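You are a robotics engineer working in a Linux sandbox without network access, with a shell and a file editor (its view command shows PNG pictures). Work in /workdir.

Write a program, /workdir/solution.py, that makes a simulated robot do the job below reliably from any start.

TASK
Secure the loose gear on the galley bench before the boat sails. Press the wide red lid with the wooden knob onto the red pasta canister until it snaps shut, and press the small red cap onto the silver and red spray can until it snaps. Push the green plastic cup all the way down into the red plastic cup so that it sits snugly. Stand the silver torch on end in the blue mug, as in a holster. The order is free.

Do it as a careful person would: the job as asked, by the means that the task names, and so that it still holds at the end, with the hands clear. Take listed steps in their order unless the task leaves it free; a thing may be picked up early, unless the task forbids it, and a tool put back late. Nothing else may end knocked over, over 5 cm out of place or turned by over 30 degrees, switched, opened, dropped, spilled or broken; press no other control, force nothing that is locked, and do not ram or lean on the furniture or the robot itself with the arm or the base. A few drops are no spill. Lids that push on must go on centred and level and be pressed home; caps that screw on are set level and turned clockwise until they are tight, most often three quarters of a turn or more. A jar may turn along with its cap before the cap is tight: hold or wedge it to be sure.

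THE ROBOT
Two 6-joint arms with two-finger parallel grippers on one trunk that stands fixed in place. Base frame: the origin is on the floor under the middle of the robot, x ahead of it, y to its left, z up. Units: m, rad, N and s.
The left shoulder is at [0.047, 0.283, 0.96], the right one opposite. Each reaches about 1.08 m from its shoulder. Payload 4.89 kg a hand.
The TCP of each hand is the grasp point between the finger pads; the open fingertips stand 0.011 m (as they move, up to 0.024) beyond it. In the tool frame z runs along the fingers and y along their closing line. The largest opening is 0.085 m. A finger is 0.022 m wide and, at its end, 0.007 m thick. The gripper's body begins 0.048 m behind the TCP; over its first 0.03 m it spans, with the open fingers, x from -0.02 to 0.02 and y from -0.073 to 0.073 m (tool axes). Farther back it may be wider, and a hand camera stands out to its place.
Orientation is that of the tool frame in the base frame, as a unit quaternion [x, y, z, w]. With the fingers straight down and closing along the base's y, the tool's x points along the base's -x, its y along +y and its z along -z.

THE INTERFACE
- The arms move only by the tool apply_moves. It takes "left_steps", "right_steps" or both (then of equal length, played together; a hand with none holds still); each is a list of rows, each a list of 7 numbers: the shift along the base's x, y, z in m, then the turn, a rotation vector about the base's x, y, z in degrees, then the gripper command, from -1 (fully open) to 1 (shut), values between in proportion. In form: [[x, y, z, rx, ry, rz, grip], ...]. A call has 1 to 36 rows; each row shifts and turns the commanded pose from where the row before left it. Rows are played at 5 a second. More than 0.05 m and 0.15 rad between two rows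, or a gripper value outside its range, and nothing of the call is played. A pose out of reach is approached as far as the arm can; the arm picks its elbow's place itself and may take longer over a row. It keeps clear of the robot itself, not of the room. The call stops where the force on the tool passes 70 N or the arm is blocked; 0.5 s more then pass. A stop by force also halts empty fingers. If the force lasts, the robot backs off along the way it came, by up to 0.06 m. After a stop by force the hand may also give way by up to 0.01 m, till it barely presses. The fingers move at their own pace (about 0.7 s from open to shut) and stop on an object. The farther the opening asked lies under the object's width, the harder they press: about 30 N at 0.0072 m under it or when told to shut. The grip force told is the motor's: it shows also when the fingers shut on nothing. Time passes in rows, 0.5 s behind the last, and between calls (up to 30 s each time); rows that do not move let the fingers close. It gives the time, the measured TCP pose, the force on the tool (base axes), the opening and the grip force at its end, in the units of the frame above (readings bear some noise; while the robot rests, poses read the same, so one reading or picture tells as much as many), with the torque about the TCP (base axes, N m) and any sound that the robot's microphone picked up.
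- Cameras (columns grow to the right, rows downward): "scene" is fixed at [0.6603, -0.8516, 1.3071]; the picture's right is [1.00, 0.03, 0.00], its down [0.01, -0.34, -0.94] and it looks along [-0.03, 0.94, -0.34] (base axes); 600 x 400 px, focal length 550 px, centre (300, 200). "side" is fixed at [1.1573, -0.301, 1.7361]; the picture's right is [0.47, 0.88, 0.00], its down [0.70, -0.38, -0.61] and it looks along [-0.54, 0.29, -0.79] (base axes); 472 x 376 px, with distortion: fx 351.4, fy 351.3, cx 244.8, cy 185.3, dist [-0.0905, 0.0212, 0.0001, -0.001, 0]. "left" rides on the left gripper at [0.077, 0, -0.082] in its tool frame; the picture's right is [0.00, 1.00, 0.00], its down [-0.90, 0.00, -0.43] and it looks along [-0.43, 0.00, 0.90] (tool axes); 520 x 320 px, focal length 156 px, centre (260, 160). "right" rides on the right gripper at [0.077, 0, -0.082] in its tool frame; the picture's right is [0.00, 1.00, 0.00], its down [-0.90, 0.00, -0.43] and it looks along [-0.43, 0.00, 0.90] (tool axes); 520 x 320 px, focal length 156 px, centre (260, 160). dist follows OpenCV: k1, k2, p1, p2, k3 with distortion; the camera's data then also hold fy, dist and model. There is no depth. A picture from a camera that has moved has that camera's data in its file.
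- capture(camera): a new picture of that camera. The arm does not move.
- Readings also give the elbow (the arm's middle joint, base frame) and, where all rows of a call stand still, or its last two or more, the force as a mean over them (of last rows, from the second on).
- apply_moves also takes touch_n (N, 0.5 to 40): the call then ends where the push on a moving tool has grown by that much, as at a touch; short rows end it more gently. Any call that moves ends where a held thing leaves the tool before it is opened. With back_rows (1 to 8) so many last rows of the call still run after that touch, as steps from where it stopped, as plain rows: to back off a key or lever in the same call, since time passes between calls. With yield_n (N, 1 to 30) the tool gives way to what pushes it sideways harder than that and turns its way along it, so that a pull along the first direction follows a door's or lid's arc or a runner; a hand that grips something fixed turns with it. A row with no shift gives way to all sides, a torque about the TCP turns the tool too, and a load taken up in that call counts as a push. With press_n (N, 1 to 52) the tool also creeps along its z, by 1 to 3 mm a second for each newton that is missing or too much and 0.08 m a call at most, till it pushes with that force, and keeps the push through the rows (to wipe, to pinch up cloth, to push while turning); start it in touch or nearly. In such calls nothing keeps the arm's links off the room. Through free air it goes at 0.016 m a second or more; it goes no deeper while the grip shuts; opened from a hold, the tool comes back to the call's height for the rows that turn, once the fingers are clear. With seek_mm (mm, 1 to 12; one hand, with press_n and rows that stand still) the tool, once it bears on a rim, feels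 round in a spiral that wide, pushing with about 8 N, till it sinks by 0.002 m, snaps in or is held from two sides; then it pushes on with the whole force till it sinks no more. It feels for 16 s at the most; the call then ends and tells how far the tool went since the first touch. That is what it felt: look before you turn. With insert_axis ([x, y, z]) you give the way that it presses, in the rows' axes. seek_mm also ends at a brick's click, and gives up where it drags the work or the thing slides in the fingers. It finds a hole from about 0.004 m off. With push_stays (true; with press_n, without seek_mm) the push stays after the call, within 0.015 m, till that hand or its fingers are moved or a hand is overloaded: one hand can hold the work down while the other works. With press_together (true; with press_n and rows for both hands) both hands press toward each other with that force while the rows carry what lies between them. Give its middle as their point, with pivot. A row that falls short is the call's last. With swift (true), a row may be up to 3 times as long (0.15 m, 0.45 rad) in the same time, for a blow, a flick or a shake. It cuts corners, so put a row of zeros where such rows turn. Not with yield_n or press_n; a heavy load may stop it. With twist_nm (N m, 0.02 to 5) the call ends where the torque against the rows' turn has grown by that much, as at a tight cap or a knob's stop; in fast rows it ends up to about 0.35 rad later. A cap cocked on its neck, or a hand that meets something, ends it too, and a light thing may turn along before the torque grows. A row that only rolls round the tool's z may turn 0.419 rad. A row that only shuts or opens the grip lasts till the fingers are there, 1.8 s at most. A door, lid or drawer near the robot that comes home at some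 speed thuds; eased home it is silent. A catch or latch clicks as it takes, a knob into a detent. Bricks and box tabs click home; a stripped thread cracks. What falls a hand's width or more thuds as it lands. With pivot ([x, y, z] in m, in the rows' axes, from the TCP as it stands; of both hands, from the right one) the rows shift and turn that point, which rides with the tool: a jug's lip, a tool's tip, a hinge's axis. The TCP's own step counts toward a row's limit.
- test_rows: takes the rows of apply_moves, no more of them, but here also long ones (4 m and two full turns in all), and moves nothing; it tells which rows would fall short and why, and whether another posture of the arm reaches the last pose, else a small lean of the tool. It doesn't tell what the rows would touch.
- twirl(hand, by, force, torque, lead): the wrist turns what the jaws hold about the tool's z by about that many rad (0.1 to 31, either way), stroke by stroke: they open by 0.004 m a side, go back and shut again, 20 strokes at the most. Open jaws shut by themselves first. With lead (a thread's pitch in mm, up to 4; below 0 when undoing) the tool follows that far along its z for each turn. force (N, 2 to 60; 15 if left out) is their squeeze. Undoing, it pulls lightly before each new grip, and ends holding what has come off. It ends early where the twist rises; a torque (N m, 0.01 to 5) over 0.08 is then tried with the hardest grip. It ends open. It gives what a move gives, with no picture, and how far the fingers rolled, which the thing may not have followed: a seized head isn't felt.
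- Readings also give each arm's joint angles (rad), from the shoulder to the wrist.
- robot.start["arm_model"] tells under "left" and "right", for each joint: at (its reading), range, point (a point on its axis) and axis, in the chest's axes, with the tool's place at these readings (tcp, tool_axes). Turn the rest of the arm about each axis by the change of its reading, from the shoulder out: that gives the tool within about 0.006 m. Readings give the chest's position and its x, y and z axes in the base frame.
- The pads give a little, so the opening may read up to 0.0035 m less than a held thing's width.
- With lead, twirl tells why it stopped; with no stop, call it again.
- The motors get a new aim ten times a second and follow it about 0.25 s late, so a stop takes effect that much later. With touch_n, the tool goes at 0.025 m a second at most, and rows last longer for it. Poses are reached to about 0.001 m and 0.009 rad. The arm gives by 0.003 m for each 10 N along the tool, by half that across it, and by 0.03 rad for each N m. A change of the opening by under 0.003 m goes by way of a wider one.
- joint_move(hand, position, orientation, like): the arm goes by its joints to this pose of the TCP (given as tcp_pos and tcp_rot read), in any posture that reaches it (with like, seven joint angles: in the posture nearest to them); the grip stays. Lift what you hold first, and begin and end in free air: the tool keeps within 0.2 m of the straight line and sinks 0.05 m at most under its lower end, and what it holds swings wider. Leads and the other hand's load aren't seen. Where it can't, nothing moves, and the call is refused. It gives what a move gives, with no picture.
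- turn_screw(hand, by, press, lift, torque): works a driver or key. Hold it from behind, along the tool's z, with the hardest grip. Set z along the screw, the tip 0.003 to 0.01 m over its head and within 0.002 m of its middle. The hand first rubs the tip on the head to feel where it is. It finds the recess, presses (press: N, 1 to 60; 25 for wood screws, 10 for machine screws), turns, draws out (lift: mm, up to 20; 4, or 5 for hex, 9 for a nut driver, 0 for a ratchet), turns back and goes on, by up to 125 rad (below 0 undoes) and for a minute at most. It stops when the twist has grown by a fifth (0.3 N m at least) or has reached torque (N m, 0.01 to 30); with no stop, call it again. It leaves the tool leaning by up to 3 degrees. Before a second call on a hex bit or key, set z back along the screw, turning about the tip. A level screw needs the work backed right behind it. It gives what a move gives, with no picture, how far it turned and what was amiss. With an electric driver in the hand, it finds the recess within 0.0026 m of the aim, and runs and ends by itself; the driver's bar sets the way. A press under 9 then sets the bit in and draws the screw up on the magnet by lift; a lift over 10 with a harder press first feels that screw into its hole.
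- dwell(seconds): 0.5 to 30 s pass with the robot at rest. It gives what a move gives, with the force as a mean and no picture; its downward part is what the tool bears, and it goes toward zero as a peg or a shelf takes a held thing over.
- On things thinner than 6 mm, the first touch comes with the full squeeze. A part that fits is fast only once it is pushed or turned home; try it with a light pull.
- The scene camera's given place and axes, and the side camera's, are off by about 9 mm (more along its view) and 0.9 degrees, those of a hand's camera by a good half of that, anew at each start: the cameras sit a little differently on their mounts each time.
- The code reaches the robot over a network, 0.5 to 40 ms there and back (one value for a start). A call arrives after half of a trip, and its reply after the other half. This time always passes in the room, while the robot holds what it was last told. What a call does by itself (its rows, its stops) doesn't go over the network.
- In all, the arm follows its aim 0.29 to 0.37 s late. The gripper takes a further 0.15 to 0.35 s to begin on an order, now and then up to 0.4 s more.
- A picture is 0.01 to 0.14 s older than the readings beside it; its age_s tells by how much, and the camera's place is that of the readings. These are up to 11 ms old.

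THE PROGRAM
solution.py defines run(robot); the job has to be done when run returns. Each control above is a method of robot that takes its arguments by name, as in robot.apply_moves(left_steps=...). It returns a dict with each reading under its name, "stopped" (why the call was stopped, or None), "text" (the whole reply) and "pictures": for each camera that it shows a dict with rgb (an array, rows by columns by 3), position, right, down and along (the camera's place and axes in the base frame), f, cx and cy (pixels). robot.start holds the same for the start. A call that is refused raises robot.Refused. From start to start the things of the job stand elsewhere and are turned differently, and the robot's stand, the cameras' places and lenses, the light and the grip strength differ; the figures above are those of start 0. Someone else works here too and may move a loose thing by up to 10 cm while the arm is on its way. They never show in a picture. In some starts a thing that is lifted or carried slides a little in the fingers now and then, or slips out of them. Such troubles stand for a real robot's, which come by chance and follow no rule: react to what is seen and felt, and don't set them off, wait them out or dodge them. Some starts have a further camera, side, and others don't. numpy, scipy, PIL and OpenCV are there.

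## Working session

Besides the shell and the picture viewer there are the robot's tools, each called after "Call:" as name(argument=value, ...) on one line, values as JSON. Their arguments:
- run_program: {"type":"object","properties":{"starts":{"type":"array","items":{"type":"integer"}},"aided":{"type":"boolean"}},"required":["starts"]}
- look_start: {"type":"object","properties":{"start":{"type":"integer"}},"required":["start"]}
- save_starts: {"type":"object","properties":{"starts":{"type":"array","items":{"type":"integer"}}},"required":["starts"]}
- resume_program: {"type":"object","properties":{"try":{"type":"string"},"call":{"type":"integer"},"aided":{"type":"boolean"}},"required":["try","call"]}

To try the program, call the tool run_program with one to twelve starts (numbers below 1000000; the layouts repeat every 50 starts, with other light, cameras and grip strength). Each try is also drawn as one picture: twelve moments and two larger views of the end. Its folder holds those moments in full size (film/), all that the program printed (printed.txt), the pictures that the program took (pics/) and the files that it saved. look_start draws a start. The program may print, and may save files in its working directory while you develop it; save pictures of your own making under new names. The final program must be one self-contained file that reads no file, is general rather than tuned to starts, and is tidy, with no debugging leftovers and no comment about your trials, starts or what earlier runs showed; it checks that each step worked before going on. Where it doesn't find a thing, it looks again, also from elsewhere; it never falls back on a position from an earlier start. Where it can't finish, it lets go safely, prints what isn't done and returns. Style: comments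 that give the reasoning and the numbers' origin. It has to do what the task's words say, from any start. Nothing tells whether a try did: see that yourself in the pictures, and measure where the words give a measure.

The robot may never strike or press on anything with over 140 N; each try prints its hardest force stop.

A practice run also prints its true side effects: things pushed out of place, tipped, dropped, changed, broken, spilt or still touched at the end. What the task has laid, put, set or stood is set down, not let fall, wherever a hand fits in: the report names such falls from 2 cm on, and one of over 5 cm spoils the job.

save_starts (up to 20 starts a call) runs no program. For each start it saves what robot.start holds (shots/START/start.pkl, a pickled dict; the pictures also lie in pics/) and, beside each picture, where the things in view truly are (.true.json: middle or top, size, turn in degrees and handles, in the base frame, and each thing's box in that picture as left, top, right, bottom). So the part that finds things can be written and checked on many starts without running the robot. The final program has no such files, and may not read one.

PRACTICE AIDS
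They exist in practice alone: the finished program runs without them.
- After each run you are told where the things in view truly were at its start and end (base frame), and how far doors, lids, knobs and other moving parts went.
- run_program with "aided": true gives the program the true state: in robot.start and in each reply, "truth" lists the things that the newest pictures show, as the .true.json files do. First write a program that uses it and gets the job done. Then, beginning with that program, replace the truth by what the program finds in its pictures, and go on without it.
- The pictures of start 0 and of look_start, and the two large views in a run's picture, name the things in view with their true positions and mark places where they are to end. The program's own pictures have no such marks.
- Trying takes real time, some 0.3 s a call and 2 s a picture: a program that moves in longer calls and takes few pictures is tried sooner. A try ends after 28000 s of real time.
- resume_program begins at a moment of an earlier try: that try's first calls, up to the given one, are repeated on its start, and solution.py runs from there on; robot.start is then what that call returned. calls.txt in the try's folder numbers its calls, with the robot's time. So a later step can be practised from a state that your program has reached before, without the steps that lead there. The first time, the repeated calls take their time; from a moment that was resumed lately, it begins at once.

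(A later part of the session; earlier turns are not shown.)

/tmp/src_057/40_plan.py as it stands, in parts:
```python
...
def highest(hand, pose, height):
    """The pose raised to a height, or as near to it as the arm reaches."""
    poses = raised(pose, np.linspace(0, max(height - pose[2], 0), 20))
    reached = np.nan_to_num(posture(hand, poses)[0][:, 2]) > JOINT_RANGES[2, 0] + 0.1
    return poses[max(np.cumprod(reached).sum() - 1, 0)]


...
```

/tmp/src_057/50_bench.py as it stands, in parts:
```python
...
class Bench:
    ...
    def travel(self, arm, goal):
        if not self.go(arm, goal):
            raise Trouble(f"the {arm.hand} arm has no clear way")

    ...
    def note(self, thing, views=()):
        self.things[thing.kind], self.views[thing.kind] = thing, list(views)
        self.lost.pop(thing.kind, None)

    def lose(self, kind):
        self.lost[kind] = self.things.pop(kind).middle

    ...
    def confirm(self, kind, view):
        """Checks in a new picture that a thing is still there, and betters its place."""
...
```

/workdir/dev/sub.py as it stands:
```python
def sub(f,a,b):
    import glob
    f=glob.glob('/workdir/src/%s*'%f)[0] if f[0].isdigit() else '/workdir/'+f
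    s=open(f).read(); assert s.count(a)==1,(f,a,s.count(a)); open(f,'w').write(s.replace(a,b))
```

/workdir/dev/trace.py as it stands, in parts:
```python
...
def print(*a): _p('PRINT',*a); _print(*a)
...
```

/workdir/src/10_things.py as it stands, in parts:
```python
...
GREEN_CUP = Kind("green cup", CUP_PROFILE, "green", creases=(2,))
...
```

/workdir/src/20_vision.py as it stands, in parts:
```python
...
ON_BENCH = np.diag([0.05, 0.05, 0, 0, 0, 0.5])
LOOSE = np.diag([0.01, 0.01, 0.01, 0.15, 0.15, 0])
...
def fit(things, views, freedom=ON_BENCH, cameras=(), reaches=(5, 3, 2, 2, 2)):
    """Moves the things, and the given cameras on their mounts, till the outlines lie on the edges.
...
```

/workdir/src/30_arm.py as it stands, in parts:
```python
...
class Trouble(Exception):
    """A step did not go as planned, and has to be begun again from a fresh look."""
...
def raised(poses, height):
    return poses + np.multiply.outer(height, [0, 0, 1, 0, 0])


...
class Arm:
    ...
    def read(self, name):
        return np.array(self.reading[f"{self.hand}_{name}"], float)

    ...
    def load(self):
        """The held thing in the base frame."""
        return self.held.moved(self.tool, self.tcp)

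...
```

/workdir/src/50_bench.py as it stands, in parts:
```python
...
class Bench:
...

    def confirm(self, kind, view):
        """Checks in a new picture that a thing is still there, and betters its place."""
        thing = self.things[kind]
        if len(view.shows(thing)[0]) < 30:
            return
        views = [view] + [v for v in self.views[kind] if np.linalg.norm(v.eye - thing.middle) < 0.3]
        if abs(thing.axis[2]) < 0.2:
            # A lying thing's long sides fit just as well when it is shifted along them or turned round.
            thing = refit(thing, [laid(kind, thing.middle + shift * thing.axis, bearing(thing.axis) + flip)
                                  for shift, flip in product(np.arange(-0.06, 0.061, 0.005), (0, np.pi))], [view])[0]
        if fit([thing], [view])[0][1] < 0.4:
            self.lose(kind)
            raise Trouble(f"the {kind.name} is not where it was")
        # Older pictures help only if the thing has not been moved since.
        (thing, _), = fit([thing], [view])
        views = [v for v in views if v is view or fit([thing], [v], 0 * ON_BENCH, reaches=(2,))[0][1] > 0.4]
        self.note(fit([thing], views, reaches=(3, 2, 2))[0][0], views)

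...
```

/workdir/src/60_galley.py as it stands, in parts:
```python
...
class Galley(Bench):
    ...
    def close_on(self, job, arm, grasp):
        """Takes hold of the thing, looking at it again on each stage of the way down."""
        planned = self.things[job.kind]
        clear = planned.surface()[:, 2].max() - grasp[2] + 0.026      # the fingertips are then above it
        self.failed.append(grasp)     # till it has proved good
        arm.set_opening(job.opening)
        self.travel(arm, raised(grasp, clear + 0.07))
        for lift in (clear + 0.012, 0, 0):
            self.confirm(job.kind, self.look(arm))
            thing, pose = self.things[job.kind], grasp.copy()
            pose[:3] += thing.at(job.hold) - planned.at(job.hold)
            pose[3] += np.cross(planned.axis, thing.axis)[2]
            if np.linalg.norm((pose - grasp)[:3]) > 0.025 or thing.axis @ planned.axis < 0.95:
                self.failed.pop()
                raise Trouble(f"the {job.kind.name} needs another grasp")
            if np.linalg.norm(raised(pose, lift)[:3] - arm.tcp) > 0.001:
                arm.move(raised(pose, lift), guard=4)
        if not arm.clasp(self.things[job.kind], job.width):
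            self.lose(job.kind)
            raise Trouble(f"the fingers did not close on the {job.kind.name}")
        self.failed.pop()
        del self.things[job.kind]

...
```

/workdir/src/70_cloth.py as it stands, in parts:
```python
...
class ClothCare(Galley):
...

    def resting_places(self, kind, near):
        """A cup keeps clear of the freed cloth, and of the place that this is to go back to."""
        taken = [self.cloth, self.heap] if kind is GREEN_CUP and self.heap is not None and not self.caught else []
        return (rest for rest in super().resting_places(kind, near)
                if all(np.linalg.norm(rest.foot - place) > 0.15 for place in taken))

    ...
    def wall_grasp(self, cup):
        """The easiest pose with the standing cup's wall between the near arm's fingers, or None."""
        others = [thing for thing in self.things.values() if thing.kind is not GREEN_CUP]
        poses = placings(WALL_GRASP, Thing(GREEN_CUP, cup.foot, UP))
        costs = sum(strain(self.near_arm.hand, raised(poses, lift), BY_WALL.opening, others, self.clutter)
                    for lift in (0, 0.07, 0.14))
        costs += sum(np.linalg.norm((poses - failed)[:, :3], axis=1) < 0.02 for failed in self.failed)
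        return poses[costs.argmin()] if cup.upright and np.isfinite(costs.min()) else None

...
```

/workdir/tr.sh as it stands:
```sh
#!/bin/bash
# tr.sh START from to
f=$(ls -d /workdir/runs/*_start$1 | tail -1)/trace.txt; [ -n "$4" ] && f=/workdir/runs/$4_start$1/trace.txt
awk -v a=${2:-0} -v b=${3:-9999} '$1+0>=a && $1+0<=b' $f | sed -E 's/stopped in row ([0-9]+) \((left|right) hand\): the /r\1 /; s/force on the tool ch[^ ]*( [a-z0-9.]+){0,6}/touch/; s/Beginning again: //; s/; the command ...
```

```bash
cd /workdir; cat > /tmp/e.py <<'E'
exec(open('/workdir/dev/sub.py').read())
sub('50','def confirm(self, kind, view):','def confirm(self, kind, view, freedom=ON_BENCH):')
sub('50','''        if fit([thing], [view])[0][1] < 0.4:
            self.lose(kind)
            raise Trouble(f"the {kind.name} is not where it was")
        # Older pictures help only if the thing has not been moved since.
        (thing, _), = fit([thing], [view])
''','''        (thing, support), = fit([thing], [view], freedom)
        if support < 0.4:
            self.lose(kind)
            raise Trouble(f"the {kind.name} is not where it was")
        # Older pictures help only if the thing has not been moved since.
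''')
sub('50','self.note(fit([thing], views, reaches=(3, 2, 2))[0][0], views)','self.note(fit([thing], views, freedom, reaches=(3, 2, 2))[0][0], views)')
sub('60','self.travel(arm, raised(grasp, clear + 0.07))','self.travel(arm, highest(arm.hand, raised(grasp, clear + 0.012), grasp[2] + clear + 0.07))')
sub('70','for lift in (0, 0.07, 0.14))','for lift in (0, 0.04, 0.08))')
sub('70','''    def resting_places(self''','''    def confirm(self, kind, view):
        """On rucked cloth the cup may stand high and askew."""
        super().confirm(kind, view, LOOSE if kind is GREEN_CUP and self.caught else ON_BENCH)

    def resting_places(self''')
E
python3 /tmp/e.py; sed -n 136,200p src/20_vision.py; ./build.sh; cat build.sh
```

```text
def edges(view, thing, reach):
    """Looks for the thing's edge within reach pixels of each outline point that nothing hides.

    Gives the points, their outward pixel directions, how far out the edge lies and how sure it is.
    """
    points, pixels, out = view.shows(thing)
    if not len(points):
        return points, out, np.zeros(0), np.zeros(0)
    step = 0.25
    offsets = np.arange(-reach - 2, reach + 2 + step, step)
    across = (pixels[:, None] + offsets[:, None] * out[:, None]).astype(np.float32)
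    tones = cv2.remap(view.tones, across, None, cv2.INTER_CUBIC, borderMode=cv2.BORDER_REPLICATE)
    # Shadows and gloss shift a coloured thing's brightness edge, but not its colour edge.
    weights = [1.0 if thing.kind.colour == "silver" else 0.35, 1.0, 1.0]
    slope = np.linalg.norm(ndimage.gaussian_filter1d(tones, 0.6 / step, axis=1, order=1) * weights, axis=2) / step
    crests = (slope > np.roll(slope, 1, axis=1)) & (slope >= np.roll(slope, -1, axis=1)) & (np.abs(offsets) <= reach)
    merit = crests * slope * np.exp(-0.5 * (offsets / reach) ** 2)
    rows, best = np.arange(len(points)), np.clip(merit.argmax(axis=1), 1, len(offsets) - 2)
    before, top, after = (slope[rows, best + k] for k in (-1, 0, 1))
    vertex = np.clip(0.5 * (before - after) / np.minimum(before - 2 * top + after, -1e-9), -1, 1)
    return points, out, offsets[best] + step * vertex, ramp(merit[rows, best], 0.01, 0.05)


def fit(things, views, freedom=ON_BENCH, cameras=(), reaches=(5, 3, 2, 2, 2)):
    """Moves the things, and the given cameras on their mounts, till the outlines lie on the edges.

    Gives the things as fitted, each with its support: the share of its outline that then
    has an edge within a pixel, or from close by within the profile's own error of 1.2 mm.
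    """
    things = list(things)
    scale = block_diag(*[freedom.T] * len(things), *[np.diag(ON_MOUNT)] * len(cameras))
    gone = np.concatenate([np.zeros(6 * len(things))] + [camera.error / ON_MOUNT for camera in cameras])
    for reach in reaches:
        parts = []
        for view, (k, thing) in product(views, enumerate(things)):
            points, out, miss, sure = edges(view, thing, reach)
            # How the outline moves along its normal, in pixels, as the point moves in space.
            axes, rays = view.axes, points - view.eye
            local = rays @ axes
            push = view.camera.focal / local[:, 2:] * np.c_[out, -dot(out, local[:, :2]) / local[:, 2]] @ axes.T
            slope = np.zeros((len(points), len(scale)))
            slope[:, 6 * k:6 * k + 6] = np.c_[push, np.cross(points - thing.middle, push)]
            if view.camera in cameras:
                m = 6 * (len(things) + cameras.index(view.camera))
                slope[:, m:m + 6] = -np.c_[push @ axes, np.cross(rays, push) @ axes]
            slack = np.maximum(0.0012 * view.camera.focal / local[:, 2], 1.0)
            parts.append((slope @ scale, miss, sure, slack, np.full(len(miss), k)))
        slope, miss, sure, slack, owner = (np.concatenate(column) for column in zip(*parts))
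        step = np.zeros(len(scale))
        for width in reach * np.array([1.0, 0.5, 0.3, 0.25]):      # Cauchy weights, ever narrower
            weighted = slope.T * sure / (1 + ((miss - slope @ step) / width) ** 2)
            step = np.linalg.solve(weighted @ slope + np.eye(len(scale)), weighted @ miss - gone)
        gone += step
        changes = (scale @ step).reshape(-1, 6)
        for k, (thing, change) in enumerate(zip(things, changes)):
            rotation = turn(change[3:])
            things[k] = thing.moved(rotation, thing.middle + change[:3] - rotation @ thing.middle)
        for camera, change in zip(cameras, changes[len(things):]):
            camera.error += change
    good = sure * (np.abs(miss - slope @ step) < slack)
    return [(thing, good[owner == k].sum() / max(np.sum(owner == k), 30)) for k, thing in enumerate(things)]


1814 solution.py
#!/bin/bash
cd /workdir; cat src/*.py > solution.py
[ "$1" = final ] || cat dev/trace.py >> solution.py
python3 -m pyflakes solution.py 2>/dev/null | head; python3 -c "import ast;ast.parse(open('solution.py').read())"; wc -l solution.py
```

Call:
run_program(starts=[257,307,272,287,299,259,253,268], aided=true)

```text
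start 257: the program ran to its end; ended at 664 s after 290 calls; force stops 0; side effects: none; picture: runs/075_start257/film.png
truly, at the start (base frame, m): canister middle [0.812, -0.264, 0.927], turned 96.0 degrees; penetrating oil can middle [0.552, 0.179, 0.941], turned -129.0 degrees; plastic cup middle [0.907, 0.169, 0.911], turned -100.0 degrees; spare beaker top [0.701, -0.112, 0.864], turned 137.0 degrees; torch middle [0.496, 0.014, 0.882], turned -104.0 degrees; mug blue top [0.526, -0.232, 0.864], turned 176.0 degrees; enamel mug middle [0.511, -0.231, 0.9], turned 176.0 degrees; plastic cup middle [0.701, -0.112, 0.91], turned 137.0 degrees; lid middle [0.59, -0.41, 0.882], turned -90.0 degrees; lid middle [0.61, 0.33, 0.883], turned -90.0 degrees; dish brush middle [0.735, 0.47, 0.88], turned -88.0 degrees
truly, at the end (base frame, m): canister middle [0.812, -0.264, 0.927], turned 96.0 degrees; penetrating oil can middle [0.551, 0.178, 0.941], turned -129.0 degrees; plastic cup middle [0.701, -0.111, 0.955], turned 123.0 degrees; spare beaker top [0.701, -0.111, 0.864], turned 137.0 degrees; torch middle [0.527, -0.235, 0.946], turned 112.0 degrees; mug blue top [0.526, -0.232, 0.864], turned 176.0 degrees; dish cloth middle [0.847, 0.179, 0.879]; lid middle [0.551, 0.178, 1.013], turned -112.0 degrees; dish brush middle [0.734, 0.47, 0.88], turned -88.0 degrees; dish rack middle [0.985, 0.465, 0.923], turned 0.0 degrees; side plate middle [1.087, 0.19, 0.87], turned -90.0 degrees; top drawer unit drawer middle [0.689, 0.405, 0.743], slid to 0.0 (shut 0.0, open 0.475); plastic cup middle [0.701, -0.111, 0.91], turned 137.0 degrees; cereal bowl middle [0.9, -0.11, 0.894], turned -90.0 degrees
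truly, parts that move: top drawer unit drawer slides from 0 (shut) to 475 (open) mm: 0 at the start, 0 to 0 on the way, 0 at the end; spray bottle trigger turns from 0 (shut) to 20 (open) degrees: -0 at the start, -0 to -0 on the way, -0 at the end; kitchen scale tare button slides from 0 (shut) to 2 (open) mm: -0 at the start, -0 to -0 on the way, -0 at the end; second drawer unit drawer slides from 0 (shut) to 475 (open) mm: 0 at the start, 0 to 0 on the way, 0 at the end; third drawer unit drawer slides from 0 (shut) to 475 (open) mm: 0 at the start, 0 to 0 on the way, 0 at the end; pan locker door turns from 0 (shut) to 108 (open) degrees: 0 at the start, 0 to 0 on the way, 0 at the end
Beginning again: the left hand lost its hold.
Beginning again: the dish cloth has caught on the green cup.
Beginning again: the left hand lost its hold.
Beginning again: the left hand lost its hold.

start 307: the program ran to its end; ended at 564 s after 252 calls; force stops 0; side effects: dish cloth was pushed out of place; picture: runs/075_start307/film.png
truly, at the start (base frame, m): canister middle [0.812, -0.264, 0.927], turned 96.0 degrees; penetrating oil can middle [0.552, 0.179, 0.941], turned -129.0 degrees; plastic cup middle [0.907, 0.169, 0.911], turned -100.0 degrees; spare beaker top [0.701, -0.112, 0.864], turned 137.0 degrees; torch middle [0.496, 0.014, 0.882], turned -104.0 degrees; mug blue top [0.526, -0.232, 0.864], turned 176.0 degrees; enamel mug middle [0.511, -0.231, 0.9], turned 176.0 degrees; lid middle [0.59, -0.41, 0.882], turned -90.0 degrees; plastic cup middle [0.701, -0.112, 0.91], turned 137.0 degrees; kitchen scale tare button middle [0.754, -0.55, 0.879], slid to -0.0 (shut 0.0, open 0.002); kitchen scale middle [0.84, -0.495, 0.869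], turned -90.0 degrees; lid middle [0.61, 0.33, 0.883], turned -90.0 degrees
truly, at the end (base frame, m): canister middle [0.812, -0.264, 0.927], turned 96.0 degrees; penetrating oil can middle [0.552, 0.179, 0.941], turned -129.0 degrees; plastic cup middle [0.701, -0.112, 0.954], turned 39.0 degrees; spare beaker top [0.701, -0.112, 0.864], turned 137.0 degrees; torch middle [0.525, -0.23, 0.946], turned 114.0 degrees; mug blue top [0.526, -0.232, 0.864], turned 176.0 degrees; dish cloth middle [0.864, 0.19, 0.882]; lid middle [0.552, 0.179, 1.013], turned -111.0 degrees; dish brush middle [0.735, 0.47, 0.88], turned -88.0 degrees; dish rack middle [0.985, 0.465, 0.923], turned 0.0 degrees; side plate middle [1.087, 0.19, 0.87], turned -90.0 degrees; plastic cup middle [0.701, -0.112, 0.91], turned 137.0 degrees; top drawer unit drawer middle [0.689, 0.405, 0.743], slid to 0.0 (shut 0.0, open 0.475); cereal bowl middle [0.9, -0.11, 0.894], turned -90.0 degrees
truly, parts that move: kitchen scale tare button slides from 0 (shut) to 2 (open) mm: -0 at the start, -0 to -0 on the way, -0 at the end; spray bottle trigger turns from 0 (shut) to 20 (open) degrees: -0 at the start, -0 to -0 on the way, -0 at the end; dial turns from 0 (shut) to 355 (open) degrees: 0 at the start, 0 to 0 on the way, 0 at the end; top drawer unit drawer slides from 0 (shut) to 475 (open) mm: 0 at the start, 0 to 0 on the way, 0 at the end
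Beginning again: the right hand lost its hold.
Beginning again: the dish cloth has caught on the green cup.
Beginning again: the green cup is not where it was.

start 272: the program ran to its end; ended at 1048 s after 416 calls; force stops 0; side effects: beaker was not pressed home; picture: runs/075_start272/film.png
truly, at the start (base frame, m): canister middle [0.778, -0.293, 0.927], turned 26.0 degrees; penetrating oil can middle [0.505, 0.248, 0.941], turned 33.0 degrees; plastic cup middle [0.84, 0.21, 0.911], turned -51.0 degrees; spare beaker top [0.73, -0.13, 0.864], turned 49.0 degrees; torch middle [0.536, -0.026, 0.882], turned 40.0 degrees; mug blue top [0.498, -0.24, 0.864], turned -106.0 degrees; enamel mug middle [0.494, -0.254, 0.9], turned -106.0 degrees; plastic cup middle [0.73, -0.13, 0.91], turned 49.0 degrees; lid middle [0.61, 0.33, 0.883], turned -90.0 degrees; lid middle [0.59, -0.41, 0.882], turned -90.0 degrees
truly, at the end (base frame, m): canister middle [0.778, -0.293, 0.927], turned 26.0 degrees; penetrating oil can middle [0.506, 0.247, 0.941], turned 33.0 degrees; plastic cup middle [0.786, -0.102, 0.92], turned -130.0 degrees; spare beaker top [0.729, -0.136, 0.864], turned 45.0 degrees; torch middle [0.5, -0.243, 0.946], turned 110.0 degrees; mug blue top [0.498, -0.24, 0.864], turned -106.0 degrees; dish cloth middle [0.828, 0.189, 0.873]; lid middle [0.506, 0.247, 1.013], turned -99.0 degrees; plastic cup middle [0.729, -0.136, 0.91], turned 45.0 degrees; cereal bowl middle [0.9, -0.11, 0.894], turned -90.0 degrees; dish brush middle [0.735, 0.47, 0.88], turned -88.0 degrees; lid middle [0.778, -0.293, 1.003], turned -80.0 degrees; teaspoon middle [0.995, -0.1, 0.867], turned -85.0 degrees; side plate middle [1.087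, 0.19, 0.87], turned -90.0 degrees
truly, parts that move: top drawer unit drawer slides from 0 (shut) to 475 (open) mm: 0 at the start, 0 to 0 on the way, 0 at the end; spray bottle trigger turns from 0 (shut) to 20 (open) degrees: -0 at the start, -0 to -0 on the way, -0 at the end; kitchen scale tare button slides from 0 (shut) to 2 (open) mm: -0 at the start, -0 to -0 on the way, -0 at the end
Beginning again: the torch is not where it was.
Beginning again: the dish cloth has caught on the green cup.
Beginning again: the left hand lost its hold.
Beginning again: the green cup is not to be seen.
Beginning again: the green cup is not to be seen.
Beginning again: the green cup is not to be seen.
Beginning again: the green cup is not to be seen.
Beginning again: the green cup is not to be seen.
Beginning again: the green cup is not to be seen.
Beginning again: the green cup is not to be seen.
Beginning again: the green cup is not to be seen.
Not done: push the green cup into the red cup.

start 287: the program ran to its end; ended at 747 s after 305 calls; force stops 0; side effects: beaker was not pressed home; picture: runs/075_start287/film.png
truly, at the start (base frame, m): canister middle [0.734, -0.27, 0.927], turned 46.0 degrees; penetrating oil can middle [0.701, 0.018, 0.941], turned -75.0 degrees; plastic cup middle [0.788, 0.23, 0.911], turned 99.0 degrees; spare beaker top [0.741, -0.136, 0.864], turned -176.0 degrees; torch middle [0.528, 0.126, 0.882], turned -8.0 degrees; mug blue top [0.561, -0.218, 0.864], turned -127.0 degrees; enamel mug middle [0.552, -0.23, 0.9], turned -127.0 degrees; lid middle [0.59, -0.41, 0.882], turned -90.0 degrees; plastic cup middle [0.741, -0.136, 0.91], turned -176.0 degrees; lid middle [0.61, 0.33, 0.883], turned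 -90.0 degrees
truly, at the end (base frame, m): canister middle [0.734, -0.27, 0.927], turned 46.0 degrees; penetrating oil can middle [0.701, 0.018, 0.941], turned -75.0 degrees; plastic cup middle [0.703, 0.429, 0.893], turned 1.0 degrees; spare beaker top [0.741, -0.136, 0.864], turned -176.0 degrees; torch middle [0.559, -0.218, 0.946], turned 114.0 degrees; mug blue top [0.561, -0.218, 0.864], turned -127.0 degrees; lid middle [0.701, 0.018, 1.013], turned -126.0 degrees; dish cloth middle [0.837, 0.176, 0.877]; dish brush middle [0.744, 0.474, 0.88], turned -81.0 degrees; dish rack middle [0.985, 0.465, 0.923], turned 0.0 degrees; top drawer unit drawer middle [0.689, 0.405, 0.743], slid to 0.0 (shut 0.0, open 0.475); plastic cup middle [0.741, -0.136, 0.91], turned -176.0 degrees; side plate middle [1.087, 0.19, 0.87], turned -90.0 degrees; cereal bowl middle [0.9, -0.11, 0.894], turned -90.0 degrees
truly, parts that move: spray bottle trigger turns from 0 (shut) to 20 (open) degrees: -0 at the start, -0 to -0 on the way, -0 at the end; kitchen scale tare button slides from 0 (shut) to 2 (open) mm: -0 at the start, -0 to -0 on the way, -0 at the end; top drawer unit drawer slides from 0 (shut) to 475 (open) mm: 0 at the start, 0 to 0 on the way, 0 at the end
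Beginning again: the dish cloth has caught on the green cup.
Beginning again: the left hand lost its hold.
Beginning again: the left arm was stopped: stopped in row 2 (left hand): the force on the tool changed by as much as was asked; the commanded pose now lies on the row's line, as far along as the tool got.
Beginning again: the left arm was stopped: stopped in row 2 (left hand): the force on the tool changed by as much as was asked; the commanded pose now lies on the row's line, as far along as the tool got.
Beginning again: the left arm was stopped: stopped in row 5 (left hand): the force on the tool changed by as much as was asked; the commanded pose now lies on the row's line, as far along as the tool got.
Beginning again: the left arm was stopped: stopped in row 2 (left hand): the force on the tool changed by as much as was asked; the commanded pose now lies on the row's line, as far along as the tool got.
Beginning again: the left arm was stopped: stopped in row 2 (left hand): the force on the tool changed by as much as was asked; the commanded pose now lies on the row's line, as far along as the tool got.
Beginning again: the left arm was stopped: stopped in row 5 (left hand): the force on the tool changed by as much as was asked; the commanded pose now lies on the row's line, as far along as the tool got.
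Beginning again: the left arm was stopped: stopped in row 2 (left hand): the force on the tool changed by as much as was asked; the commanded pose now lies on the row's line, as far along as the tool got.
Beginning again: the left arm was stopped: stopped in row 2 (left hand): the force on the tool changed by as much as was asked; the commanded pose now lies on the row's line, as far along as the tool got.
Not done: push the green cup into the red cup.

start 299: the program ran to its end; ended at 453 s after 209 calls; force stops 0; side effects: none; picture: runs/075_start299/film.png
truly, at the start (base frame, m): canister middle [0.854, -0.254, 0.927], turned 88.0 degrees; penetrating oil can middle [0.526, 0.241, 0.941], turned -174.0 degrees; plastic cup middle [0.872, 0.239, 0.911], turned 88.0 degrees; spare beaker top [0.802, -0.135, 0.864], turned -163.0 degrees; torch middle [0.597, 0.117, 0.882], turned 164.0 degrees; mug blue top [0.559, -0.16, 0.864], turned 65.0 degrees; lid middle [0.66, 0.38, 0.883], turned -90.0 degrees; enamel mug middle [0.565, -0.147, 0.9], turned 65.0 degrees
truly, at the end (base frame, m): canister middle [0.854, -0.254, 0.927], turned 88.0 degrees; penetrating oil can middle [0.527, 0.24, 0.941], turned -174.0 degrees; plastic cup middle [0.802, -0.135, 0.954], turned -105.0 degrees; spare beaker top [0.802, -0.135, 0.864], turned -162.0 degrees; torch middle [0.557, -0.158, 0.946], turned -31.0 degrees; mug blue top [0.559, -0.16, 0.864], turned 65.0 degrees; dish cloth middle [0.893, 0.23, 0.878]; lid middle [0.527, 0.24, 1.013], turned -101.0 degrees; dish brush middle [0.785, 0.52, 0.88], turned -88.0 degrees; dish rack middle [1.035, 0.515, 0.923], turned 0.0 degrees; side plate middle [1.137, 0.24, 0.87], turned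 -90.0 degrees; cereal bowl middle [0.95, -0.06, 0.894], turned -90.0 degrees; top drawer unit drawer middle [0.739, 0.455, 0.743], slid to 0.0 (shut 0.0, open 0.475)
truly, parts that move: top drawer unit drawer slides from 0 (shut) to 475 (open) mm: 0 at the start, 0 to 0 on the way, 0 at the end; spray bottle trigger turns from 0 (shut) to 20 (open) degrees: -0 at the start, -0 to -0 on the way, -0 at the end; kitchen scale tare button slides from 0 (shut) to 2 (open) mm: -0 at the start, -0 to -0 on the way, -0 at the end; pan locker door turns from 0 (shut) to 108 (open) degrees: 0 at the start, 0 to 0 on the way, 0 at the end
Beginning again: the dish cloth has caught on the green cup.

start 259: the program ran to its end; ended at 328 s after 149 calls; force stops 0; side effects: none; picture: runs/075_start259/film.png
truly, at the start (base frame, m): canister middle [0.916, -0.231, 0.927], turned 4.0 degrees; penetrating oil can middle [0.69, 0.534, 0.941], turned -15.0 degrees; plastic cup middle [0.79, 0.276, 0.911], turned -142.0 degrees; spare beaker top [0.783, -0.021, 0.864], turned 39.0 degrees; torch middle [0.61, 0.311, 0.882], turned 12.0 degrees; mug blue top [0.541, -0.152, 0.864], turned -62.0 degrees; enamel mug middle [0.548, -0.165, 0.9], turned -62.0 degrees; lid middle [0.66, 0.43, 0.883], turned -90.0 degrees; lid middle [0.64, -0.31, 0.882], turned -90.0 degrees
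truly, at the end (base frame, m): canister middle [0.916, -0.231, 0.927], turned 4.0 degrees; penetrating oil can middle [0.69, 0.535, 0.941], turned -15.0 degrees; plastic cup middle [0.783, -0.022, 0.954], turned -167.0 degrees; spare beaker top [0.783, -0.022, 0.864], turned 39.0 degrees; torch middle [0.544, -0.157, 0.946], turned 129.0 degrees; mug blue top [0.541, -0.152, 0.864], turned -62.0 degrees; lid middle [0.916, -0.231, 1.003], turned -80.0 degrees; plastic cup middle [0.783, -0.022, 0.91], turned 39.0 degrees; cereal bowl middle [0.95, -0.01, 0.894], turned -90.0 degrees; funnel middle [1.065, -0.18, 0.922], turned -90.0 degrees; teaspoon middle [1.045, 0.0, 0.867], turned -85.0 degrees; enamel mug middle [0.548, -0.165, 0.9], turned -62.0 degrees; lid middle [1.19, -0.085, 1.07], turned -90.0 degrees; flask cup middle [1.19, -0.18, 1.092], turned -90.0 degrees; spray bottle trigger middle [1.167, -0.256, 1.085], turned to -0.0 degrees (shut 0.0, open 20.0); kitchen scale middle [0.89, -0.395, 0.869], turned -90.0 degrees
truly, parts that move: top drawer unit drawer slides from 0 (shut) to 475 (open) mm: 0 at the start, 0 to 0 on the way, 0 at the end; spray bottle trigger turns from 0 (shut) to 20 (open) degrees: -0 at the start, -0 to -0 on the way, -0 at the end; kitchen scale tare button slides from 0 (shut) to 2 (open) mm: -0 at the start, -0 to -0 on the way, -0 at the end
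Beginning again: the torch is not where it was.

start 253: the program ran to its end; ended at 288 s after 130 calls; force stops 0; side effects: none; picture: runs/075_start253/film.png
truly, at the start (base frame, m): canister middle [0.834, -0.16, 0.927], turned -169.0 degrees; penetrating oil can middle [0.61, 0.397, 0.941], turned 4.0 degrees; plastic cup middle [0.873, 0.219, 0.911], turned 19.0 degrees; spare beaker top [0.813, -0.027, 0.864], turned -96.0 degrees; torch middle [0.655, 0.15, 0.882], turned -10.0 degrees; mug blue top [0.667, -0.189, 0.864], turned 31.0 degrees; lid middle [0.71, 0.38, 0.883], turned -90.0 degrees; enamel mug middle [0.68, -0.182, 0.9], turned 31.0 degrees
truly, at the end (base frame, m): canister middle [0.834, -0.16, 0.927], turned -169.0 degrees; penetrating oil can middle [0.609, 0.397, 0.941], turned 4.0 degrees; plastic cup middle [0.812, -0.027, 0.954], turned -11.0 degrees; spare beaker top [0.812, -0.027, 0.864], turned -95.0 degrees; torch middle [0.666, -0.193, 0.946], turned 119.0 degrees; mug blue top [0.667, -0.189, 0.864], turned 31.0 degrees; lid middle [0.834, -0.16, 1.003], turned -178.0 degrees; plastic cup middle [0.812, -0.027, 0.91], turned -95.0 degrees; enamel mug middle [0.68, -0.182, 0.9], turned 31.0 degrees; cereal bowl middle [1.0, -0.06, 0.894], turned -90.0 degrees; teaspoon middle [1.095, -0.05, 0.867], turned -85.0 degrees; funnel middle [1.115, -0.23, 0.922], turned -90.0 degrees; kitchen scale middle [0.94, -0.445, 0.869], turned -90.0 degrees
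truly, parts that move: top drawer unit drawer slides from 0 (shut) to 475 (open) mm: 0 at the start, 0 to 0 on the way, 0 at the end; spray bottle trigger turns from 0 (shut) to 20 (open) degrees: -0 at the start, -0 to -0 on the way, -0 at the end; kitchen scale tare button slides from 0 (shut) to 2 (open) mm: -0 at the start, -0 to -0 on the way, -0 at the end; pan locker door turns from 0 (shut) to 108 (open) degrees: 0 at the start, 0 to 0 on the way, 0 at the end

start 268: the program ran to its end; ended at 270 s after 129 calls; force stops 0; side effects: none; picture: runs/075_start268/film.png
truly, at the start (base frame, m): canister middle [0.73, -0.25, 0.927], turned -90.0 degrees; penetrating oil can middle [0.658, 0.2, 0.941], turned -102.0 degrees; plastic cup middle [0.808, 0.219, 0.911], turned 4.0 degrees; spare beaker top [0.843, -0.214, 0.864], turned -167.0 degrees; torch middle [0.538, 0.165, 0.882], turned 114.0 degrees; mug blue top [0.662, -0.058, 0.864], turned 172.0 degrees; lid middle [0.61, 0.38, 0.883], turned -90.0 degrees; enamel mug middle [0.647, -0.056, 0.9], turned 172.0 degrees; lid middle [0.59, -0.36, 0.882], turned -90.0 degrees; plastic cup middle [0.843, -0.214, 0.91], turned -167.0 degrees
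truly, at the end (base frame, m): canister middle [0.729, -0.25, 0.927], turned -90.0 degrees; penetrating oil can middle [0.659, 0.199, 0.941], turned -102.0 degrees; plastic cup middle [0.843, -0.215, 0.954], turned -67.0 degrees; spare beaker top [0.843, -0.215, 0.864], turned -167.0 degrees; torch middle [0.66, -0.054, 0.946], turned -61.0 degrees; mug blue top [0.662, -0.058, 0.864], turned 172.0 degrees; lid middle [0.729, -0.25, 1.003], turned -78.0 degrees; plastic cup middle [0.843, -0.215, 0.91], turned -167.0 degrees; spray bottle trigger middle [1.117, -0.306, 1.085], turned to -0.0 degrees (shut 0.0, open 20.0); flask cup middle [1.14, -0.23, 1.092], turned -90.0 degrees; funnel middle [1.015, -0.23, 0.922], turned -90.0 degrees; lid middle [1.14, -0.135, 1.07], turned -90.0 degrees; kitchen scale middle [0.84, -0.445, 0.869], turned -90.0 degrees; vacuum flask middle [1.14, -0.23, 0.986], turned -90.0 degrees; spray bottle middle [1.13, -0.34, 0.995], turned -70.0 degrees; cereal bowl middle [0.9, -0.06, 0.894], turned -90.0 degrees
truly, parts that move: spray bottle trigger turns from 0 (shut) to 20 (open) degrees: -0 at the start, -0 to -0 on the way, -0 at the end; kitchen scale tare button slides from 0 (shut) to 2 (open) mm: -0 at the start, -0 to -0 on the way, -0 at the end; pan locker door turns from 0 (shut) to 108 (open) degrees: 0 at the start, 0 to 0 on the way, 0 at the end
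```

```bash
cd /workdir; ./sum.py 075; for s in 257 307 272 287 299; do echo == $s; ./tr.sh $s 0 999 075 | grep -E "WALL|peeled|laid|cloth_place|TIDY|PRINT|Error" | cut -c1-220; done
```

```text
075_start253 | 22:lid/R snap T[-0.3 0.2 1.8] | 47:cap/L snap T[-1. 0.2 0.5] | 71:torch/R T[0.4 -3.7 -2.3] | 101:cup/L T[-2.3 -0.4 0.3] | 288.2s cpu 19
075_start257 | 22:lid/R snap T[0. 0.2 2.4] | 51:cap/L thud <64:left hand lost its hold.> | 74:cap/L snap T[-1. -0.1 0.4] | 99:torch/R SETDOWN | 118:torch/R T[1.3 2.3 -1.3] | 147:cup/L <163:dish cloth has caught on green cup.> WALL PEEL LAY SETDOWN thud <194:left hand lost its hold.> | 226:cup/L thud <239:left hand lost its hold.> | 249:cup/R T[-2.5 -0. 2.6] TIDYT | 664.1s cpu 39
075_start259 | 22:lid/R snap T[-0.4 0.3 1.9] | 47:cap/L snap T[-0.7 0.1 -0.2] | 72:torch/R <79:torch is not where it was.> | 90:torch/R T[1.1 -6.2 -1.8] | 119:cup/L T[-2.3 -0.1 -0.4] | 328.4s cpu 21
075_start268 | 22:lid/R snap T[-0.5 0.1 2.] | 47:cap/L snap T[-0.9 -0.1 0.1] | 73:torch/L T[0.4 2.3 -2.7] | 101:cup/R T[-2.9 0.3 1.1] | 269.8s cpu 20
075_start272 | 22:lid/R snap T[-0. 0.4 2.8] | 47:cap/L snap T[-0.7 -0.1 0.5] | 70:torch/L <75:torch is not where it was.> | 85:torch/R SETDOWN | 103:torch/R T[1.3 -0.8 -2.] | 128:cup/L <143:dish cloth has caught on green cup.> WALL PEEL LAY SETDOWN thud <174:left hand lost its hold.> <205:green cup is not to be seen.> <230:green cup is not to be seen.> <255:green cup is not to be seen.> <280:green cup is not to be seen.> <305:green cup is not to be seen.> <330:green cup is not to be seen.> <355:green cup is not to be seen.> <380:green cup is not to be seen.> <386:Not done: push green cup into red cup.> LAY TIDYT | 1047.7s cpu 60
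075_start287 | 22:lid/R snap T[-0.2 0.1 2.2] | 48:cap/L snap T[-0.8 0.1 0.6] | 73:torch/R T[-5.1 1.7 -2.9] | 101:cup/L <117:dish cloth has caught on green cup.> WALL PEEL LAY SETDOWN thud <148:left hand lost its hold.> | 179:cup/L <186:touch> | 189:cup/L <196:touch> | 199:cup/L <204:touch> | 207:cup/L <213:touch> | 216:cup/L <223:touch> | 226:cup/L <231:touch> | 234:cup/L <241:touch> | 244:cup/L <251:touch> <257:Not done: push green cup into red cup.> LAY LAY TIDYT | 747.3s cpu 76
075_start299 | 22:lid/R snap T[-0.7 -0.1 2.] | 46:cap/L snap T[-1. -0.1 0.1] | 71:torch/L T[-2.2 1.7 -2.8] | 97:cup/L <112:dish cloth has caught on green cup.> WALL PEEL LAY SETDOWN | 151:cup/R T[-3. -0.2 0.8] LAY TIDYT | 453.3s cpu 22
075_start307 | 22:lid/R <34:right hand lost its hold.> | 44:lid/R snap T[-0.1 0.2 2.5] | 69:cap/L snap T[-0.7 -0.1 0.1] | 93:torch/R SETDOWN | 112:torch/R T[-4.4 5.2 -2.2] | 140:cup/L <156:dish cloth has caught on green cup.> WALL PEEL LAY SETDOWN | 195:cup/R <201:green cup is not where it was.> | 211:cup/R T[-2.6 -0.3 0.9] TIDYT | 563.9s cpu 27
== 257
 22 59.6 cloth_place [839.1 182.2] true []
 64 148.8 PRINT the left hand lost its hold.
163 337.9 PRINT the dish cloth has caught on the green cup.
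166 342.2 WALL left [875.5 180.7 918 ] [70 0]
185 406.8 peeled True [523.8 97.7 1495 ] w [0.0056, 0.0032] f 42.8
192 426.8 laid True right [840.4 180.1 1039.7] [40.2 30.1]
194 435.3 PRINT the left hand lost its hold.
239 562.7 PRINT the left hand lost its hold.
288 661.6 cloth_place [840.3 172.4] true [847 179 879]
288 661.6 TIDY True
== 307
 22 56.6 cloth_place [836.9 181.2] true []
 34 90.5 PRINT the right hand lost its hold.
156 323.3 PRINT the dish cloth has caught on the green cup.
159 327.6 WALL left [876.1 179.8 918 ] [70 0]
178 393.0 peeled True [523.8 93.3 1500.8] w [0.0056, 0.003] f 42.0
185 413.9 laid True right [836.7 181 1050 ] [39.8 29.7]
201 456.6 PRINT the green cup is not where it was.
250 562.0 cloth_place [849 176.9] true [864 190 882]
250 562.0 TIDY True
== 272
 22 56.7 cloth_place [837.6 180.4] true []
 75 169.4 PRINT the torch is not where it was.
143 313.3 PRINT the dish cloth has caught on the green cup.
146 317.5 WALL left [819.4 234.5 918 ] [40 0]
165 381.5 peeled True [523.2 93.6 1517.5] w [0.0055, 0.0033] f 22.8
172 401.2 laid True right [837.6 180.9 1051 ] [40.1 30 ]
174 411.0 PRINT the left hand lost its hold.
205 486.3 PRINT the green cup is not to be seen.
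230 554.1 PRINT the green cup is not to be seen.
255 624.5 PRINT the green cup is not to be seen.
280 693.5 PRINT the green cup is not to be seen.
305 762.9 PRINT the green cup is not to be seen.
330 830.2 PRINT the green cup is not to be seen.
355 898.9 PRINT the green cup is not to be seen.
380 969.4 PRINT the green cup is not to be seen.
386 979.4 PRINT Not done: push the green cup into the red cup.
395 1003.0 cloth_place [858.1 174.8] true [850 193 876]
406 1031.3 laid True left [837 180.4 1120.1] [0.2 7.6]
414 1045.9 cloth_place [830.4 178.7] true [828 189 873]
414 1045.9 TIDY True
== 287
 22 58.3 cloth_place [840.4 180.9] true []
117 259.4 PRINT the dish cloth has caught on the green cup.
120 263.7 WALL left [773.5 256.4 918 ] [30 0]
139 328.4 peeled True [524.8 94 1494.8] w [0.0059, 0.0059] f 5.3
146 348.1 laid True right [818.3 110.2 1050 ] [89.8 30.3]
148 358.1 PRINT the left hand lost its hold.
186 461.7 PRINT the left arm was stopped: r2 touch
196 487.6 PRINT the left arm was stopped: r2 touch
204 512.1 PRINT the left arm was stopped: r5 touch
213 532.4 PRINT the left arm was stopped: r2 touch
223 557.8 PRINT the left arm was stopped: r2 touch
231 582.1 PRINT the left arm was stopped: r5 touch
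241 608.0 PRINT the left arm was stopped: r2 touch
251 634.7 PRINT the left arm was stopped: r2 touch
257 642.8 PRINT Not done: push the green cup into the red cup.
265 655.9 cloth_place [794 132.3] true [793 125 878]
276 687.1 laid True left [837.7 178.9 1119.8] [-140 -30]
284 701.6 cloth_place [861.2 192.6] true [853 189 875]
295 729.6 laid True left [841.1 180.1 1118.9] [-140.2 -30.1]
303 745.4 cloth_place [841.2 176.9] true [837 176 877]
303 745.4 TIDY True
== 299
 22 56.5 cloth_place [891.5 230.3] true []
112 229.9 PRINT the dish cloth has caught on the green cup.
115 234.1 WALL left [873.3 271.4 918 ] [0 0]
134 295.3 peeled True [524.2 92.9 1511.2] w [0.0057, 0.0034] f 29.5
141 316.3 laid True right [821.6 189.7 1073.5] [40 30]
190 417.5 cloth_place [821 203.2] true [824 206 881]
201 445.9 laid True left [892.3 229.5 1108.1] [-0.2 7.8]
207 451.6 cloth_place [895.7 229.8] true [893 230 878]
207 451.6 TIDY True
```

```bash
cd /workdir; cat > /tmp/l.py <<'E'
import pickle,sys,numpy as np
from scipy.spatial.transform import Rotation as Ro
np.set_printoptions(precision=3,suppress=True,linewidth=200)
d,a,b,h=sys.argv[1],int(sys.argv[2]),int(sys.argv[3]),sys.argv[4]
L=pickle.load(open('/workdir/runs/'+d+'/log.pkl','rb'))[0]
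print('==',d)
for i in range(a,b+1):
    n,kw,r=L[i]
    if n=='capture':
        print(i,'cap',[(t['centre'],t.get('tilt')) for t in r.get('truth') or [] if t['name']=='plastic cup']); continue
    st=kw.get('left_steps') or kw.get('right_steps') or []
    T=Ro.from_quat(r[h+'_tcp_rot']).as_matrix()
    print(i,'L' if 'left_steps' in kw else 'R',len(st),r['clock'],np.array(r[h+'_tcp_pos']),'z',T[:,2],'F',r[h+'_wrist_force'],'w',r[h+'_gripper_width'],'f',r[h+'_grasp_force'],r.get('heard') or '',str(r['stopped'] or '')[:110])
E
python3 /tmp/l.py 075_start257 184 195 left; python3 /tmp/l.py 075_start272 164 175 left; python3 /tmp/l.py 075_start287 138 149 left; python3 /tmp/l.py 075_start299 140 148 left
```

```text
== 075_start257
184 R 16 401.8 [0.599 0.279 1.349] z [ 0.007 -0.012 -1.   ] F [0.9, 0.6, -0.2] w 0.0056 f 40.8  
185 R 6 406.8 [0.599 0.279 1.348] z [ 0.007 -0.012 -1.   ] F [-0.3, -0.4, -0.1] w 0.0056 f 41.6  
186 L 10 409.5 [0.56  0.519 1.301] z [ 0.006 -0.008 -1.   ] F [-0.7, -0.7, 0.1] w 0.005 f 40.5  
187 R 18 413.8 [0.56 0.52 1.3 ] z [ 0.003 -0.008 -1.   ] F [0.5, -0.1, -0.4] w 0.005 f 40.9  
188 R 13 419.6 [0.56  0.519 1.3  ] z [ 0.003 -0.008 -1.   ] F [0.2, -0.5, -0.4] w 0.005 f 39.7  
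189 R 1 421.3 [0.56  0.519 1.3  ] z [ 0.003 -0.008 -1.   ] F [0.4, -0.5, -0.1] w 0.005 f 39.8  
190 R 7 423.4 [0.56  0.519 1.3  ] z [ 0.003 -0.008 -1.   ] F [-0.6, -0.3, -0.9] w 0.005 f 40.7  
191 R 1 425.1 [0.56  0.519 1.3  ] z [ 0.003 -0.008 -1.   ] F [0.1, -0.2, -0.3] w 0.005 f 40.8  
192 R 1 426.8 [0.56  0.519 1.3  ] z [ 0.003 -0.008 -1.   ] F [-0.7, -0.3, -1.2] w 0.005 f 40.3  
193 R 26 432.8 [0.56  0.519 1.3  ] z [ 0.003 -0.008 -1.   ] F [-0.3, 0.1, 0.1] w 0.005 f 40.3  
194 L 24 435.3 [0.641 0.25  1.231] z [-0.008  0.005 -1.   ] F [-2.0, 1.7, -0.5] w 0.0 f 35.2 thud stopped in row 11 (left hand): the held thing left the tool; the commanded pose is now the measured one
195 R 0 436.9 [0.641 0.253 1.231] z [-0.011  0.007 -1.   ] F [-0.6, 0.3, 0.4] w 0.0 f 34.4  
== 075_start272
164 R 17 376.8 [0.6   0.279 1.35 ] z [ 0.011 -0.004 -1.   ] F [-0.1, 0.1, -1.2] w 0.0079 f 22.7  
165 R 6 381.5 [0.6   0.279 1.35 ] z [ 0.011 -0.004 -1.   ] F [0.1, -0.1, -0.4] w 0.0079 f 22.8  
166 L 10 384.2 [0.56  0.519 1.301] z [ 0.003 -0.014 -1.   ] F [-0.3, -0.4, -0.1] w 0.0079 f 22.9  
167 R 18 388.5 [0.56  0.519 1.301] z [ 0.    -0.014 -1.   ] F [-0.1, -0.7, -0.6] w 0.0079 f 22.8  
168 R 13 394.4 [0.56  0.519 1.301] z [ 0.    -0.014 -1.   ] F [-0.7, -0.5, 0.0] w 0.0079 f 22.9  
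169 R 1 395.8 [0.56  0.519 1.301] z [ 0.    -0.014 -1.   ] F [0.0, 0.1, -0.3] w 0.0079 f 23.0  
170 R 7 397.9 [0.56  0.519 1.301] z [ 0.    -0.014 -1.   ] F [1.0, 0.2, 0.0] w 0.0079 f 22.8  
171 R 1 399.7 [0.56  0.519 1.301] z [ 0.    -0.014 -1.   ] F [-0.3, 0.1, -0.6] w 0.0079 f 23.5  
172 R 1 401.2 [0.56  0.519 1.301] z [ 0.    -0.014 -1.   ] F [-0.3, 0.4, -1.1] w 0.0079 f 22.7  
173 R 26 407.1 [0.56  0.519 1.301] z [ 0.    -0.014 -1.   ] F [0.6, -1.0, -0.1] w 0.0079 f 22.9  
174 L 24 411.0 [0.713 0.013 1.141] z [-0.005  0.004 -1.   ] F [-0.7, 0.2, -0.3] w 0.0003 f 16.6 thud stopped in row 17 (left hand): the held thing left the tool; the commanded pose is now the measured one
175 R 0 412.6 [0.713 0.015 1.14 ] z [-0.005  0.004 -1.   ] F [0.3, -0.1, -0.6] w 0.0003 f 17.5  
== 075_start287
138 R 16 323.3 [0.599 0.277 1.349] z [ 0.005 -0.019 -1.   ] F [0.2, 0.6, -0.5] w 0.0063 f 34.4  
139 R 6 328.4 [0.599 0.277 1.349] z [ 0.005 -0.019 -1.   ] F [-0.8, 0.0, -0.1] w 0.0063 f 34.4  
140 L 10 331.1 [0.559 0.517 1.3  ] z [-0.005 -0.023 -1.   ] F [-0.5, 0.5, -0.8] w 0.0063 f 33.9  
141 R 17 335.3 [0.559 0.517 1.3  ] z [-0.004 -0.024 -1.   ] F [0.9, 0.5, -0.4] w 0.0063 f 33.8  
142 R 13 341.1 [0.559 0.517 1.3  ] z [-0.004 -0.024 -1.   ] F [-0.3, 0.2, -0.6] w 0.0063 f 34.4  
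143 R 1 342.8 [0.559 0.517 1.3  ] z [-0.004 -0.024 -1.   ] F [-0.7, 0.0, -0.7] w 0.0063 f 33.5  
144 R 7 344.9 [0.559 0.517 1.3  ] z [-0.004 -0.024 -1.   ] F [0.2, 0.4, -0.3] w 0.0063 f 34.1  
145 R 1 346.6 [0.559 0.517 1.3  ] z [-0.004 -0.024 -1.   ] F [0.9, 0.4, -0.8] w 0.0063 f 34.4  
146 R 1 348.1 [0.559 0.517 1.3  ] z [-0.004 -0.024 -1.   ] F [0.1, 0.4, -0.2] w 0.0063 f 33.8  
147 R 27 354.3 [0.559 0.517 1.3  ] z [-0.004 -0.024 -1.   ] F [-0.4, 0.2, 0.2] w 0.0063 f 34.0  
148 L 27 358.1 [0.666 0.162 1.281] z [ 0.015 -0.006 -1.   ] F [-0.2, 0.8, 0.1] w 0.0003 f 28.3 thud, thud stopped in row 16 (left hand): the held thing left the tool; the commanded pose is now the measured one
149 R 0 359.6 [0.667 0.164 1.281] z [ 0.015 -0.006 -1.   ] F [-0.3, 0.0, -0.2] w 0.0003 f 27.8  
== 075_start299
140 R 1 314.6 [0.559 0.518 1.301] z [-0.004 -0.01  -1.   ] F [-0.7, 0.8, 0.2] w 0.0058 f 28.0  
141 R 1 316.3 [0.559 0.518 1.301] z [-0.004 -0.01  -1.   ] F [0.2, 0.2, -1.0] w 0.0058 f 28.5  
142 R 25 322.0 [0.559 0.518 1.301] z [-0.004 -0.01  -1.   ] F [0.0, -0.5, -0.6] w 0.0058 f 27.9  
143 L 24 327.4 [ 0.709 -0.034  0.98 ] z [-0.021 -0.008 -1.   ] F [-0.2, -0.1, -0.2] w 0.0058 f 28.6  
144 cap [([0.698, -0.006, 0.971], 6), ([0.802, -0.135, 0.91], 0)]
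145 L 7 329.5 [ 0.709 -0.034  0.946] z [-0.013 -0.006 -1.   ] F [-0.5, -0.4, -0.1] w 0.0058 f 28.0  
146 cap [([0.698, -0.007, 0.936], 5), ([0.802, -0.135, 0.91], 0)]
147 L 27 333.6 [ 0.709 -0.034  0.922] z [-0.013 -0.006 -1.   ] F [-0.4, 0.5, 0.6] w 0.0058 f 27.8  stopped in row 17 (left hand): the force on the tool changed by as much as was asked; the commanded pose now l
148 L 1 334.8 [ 0.709 -0.034  0.922] z [-0.013 -0.006 -1.   ] F [-0.3, -0.8, 0.1] w 0.0198 f 0.2  
```

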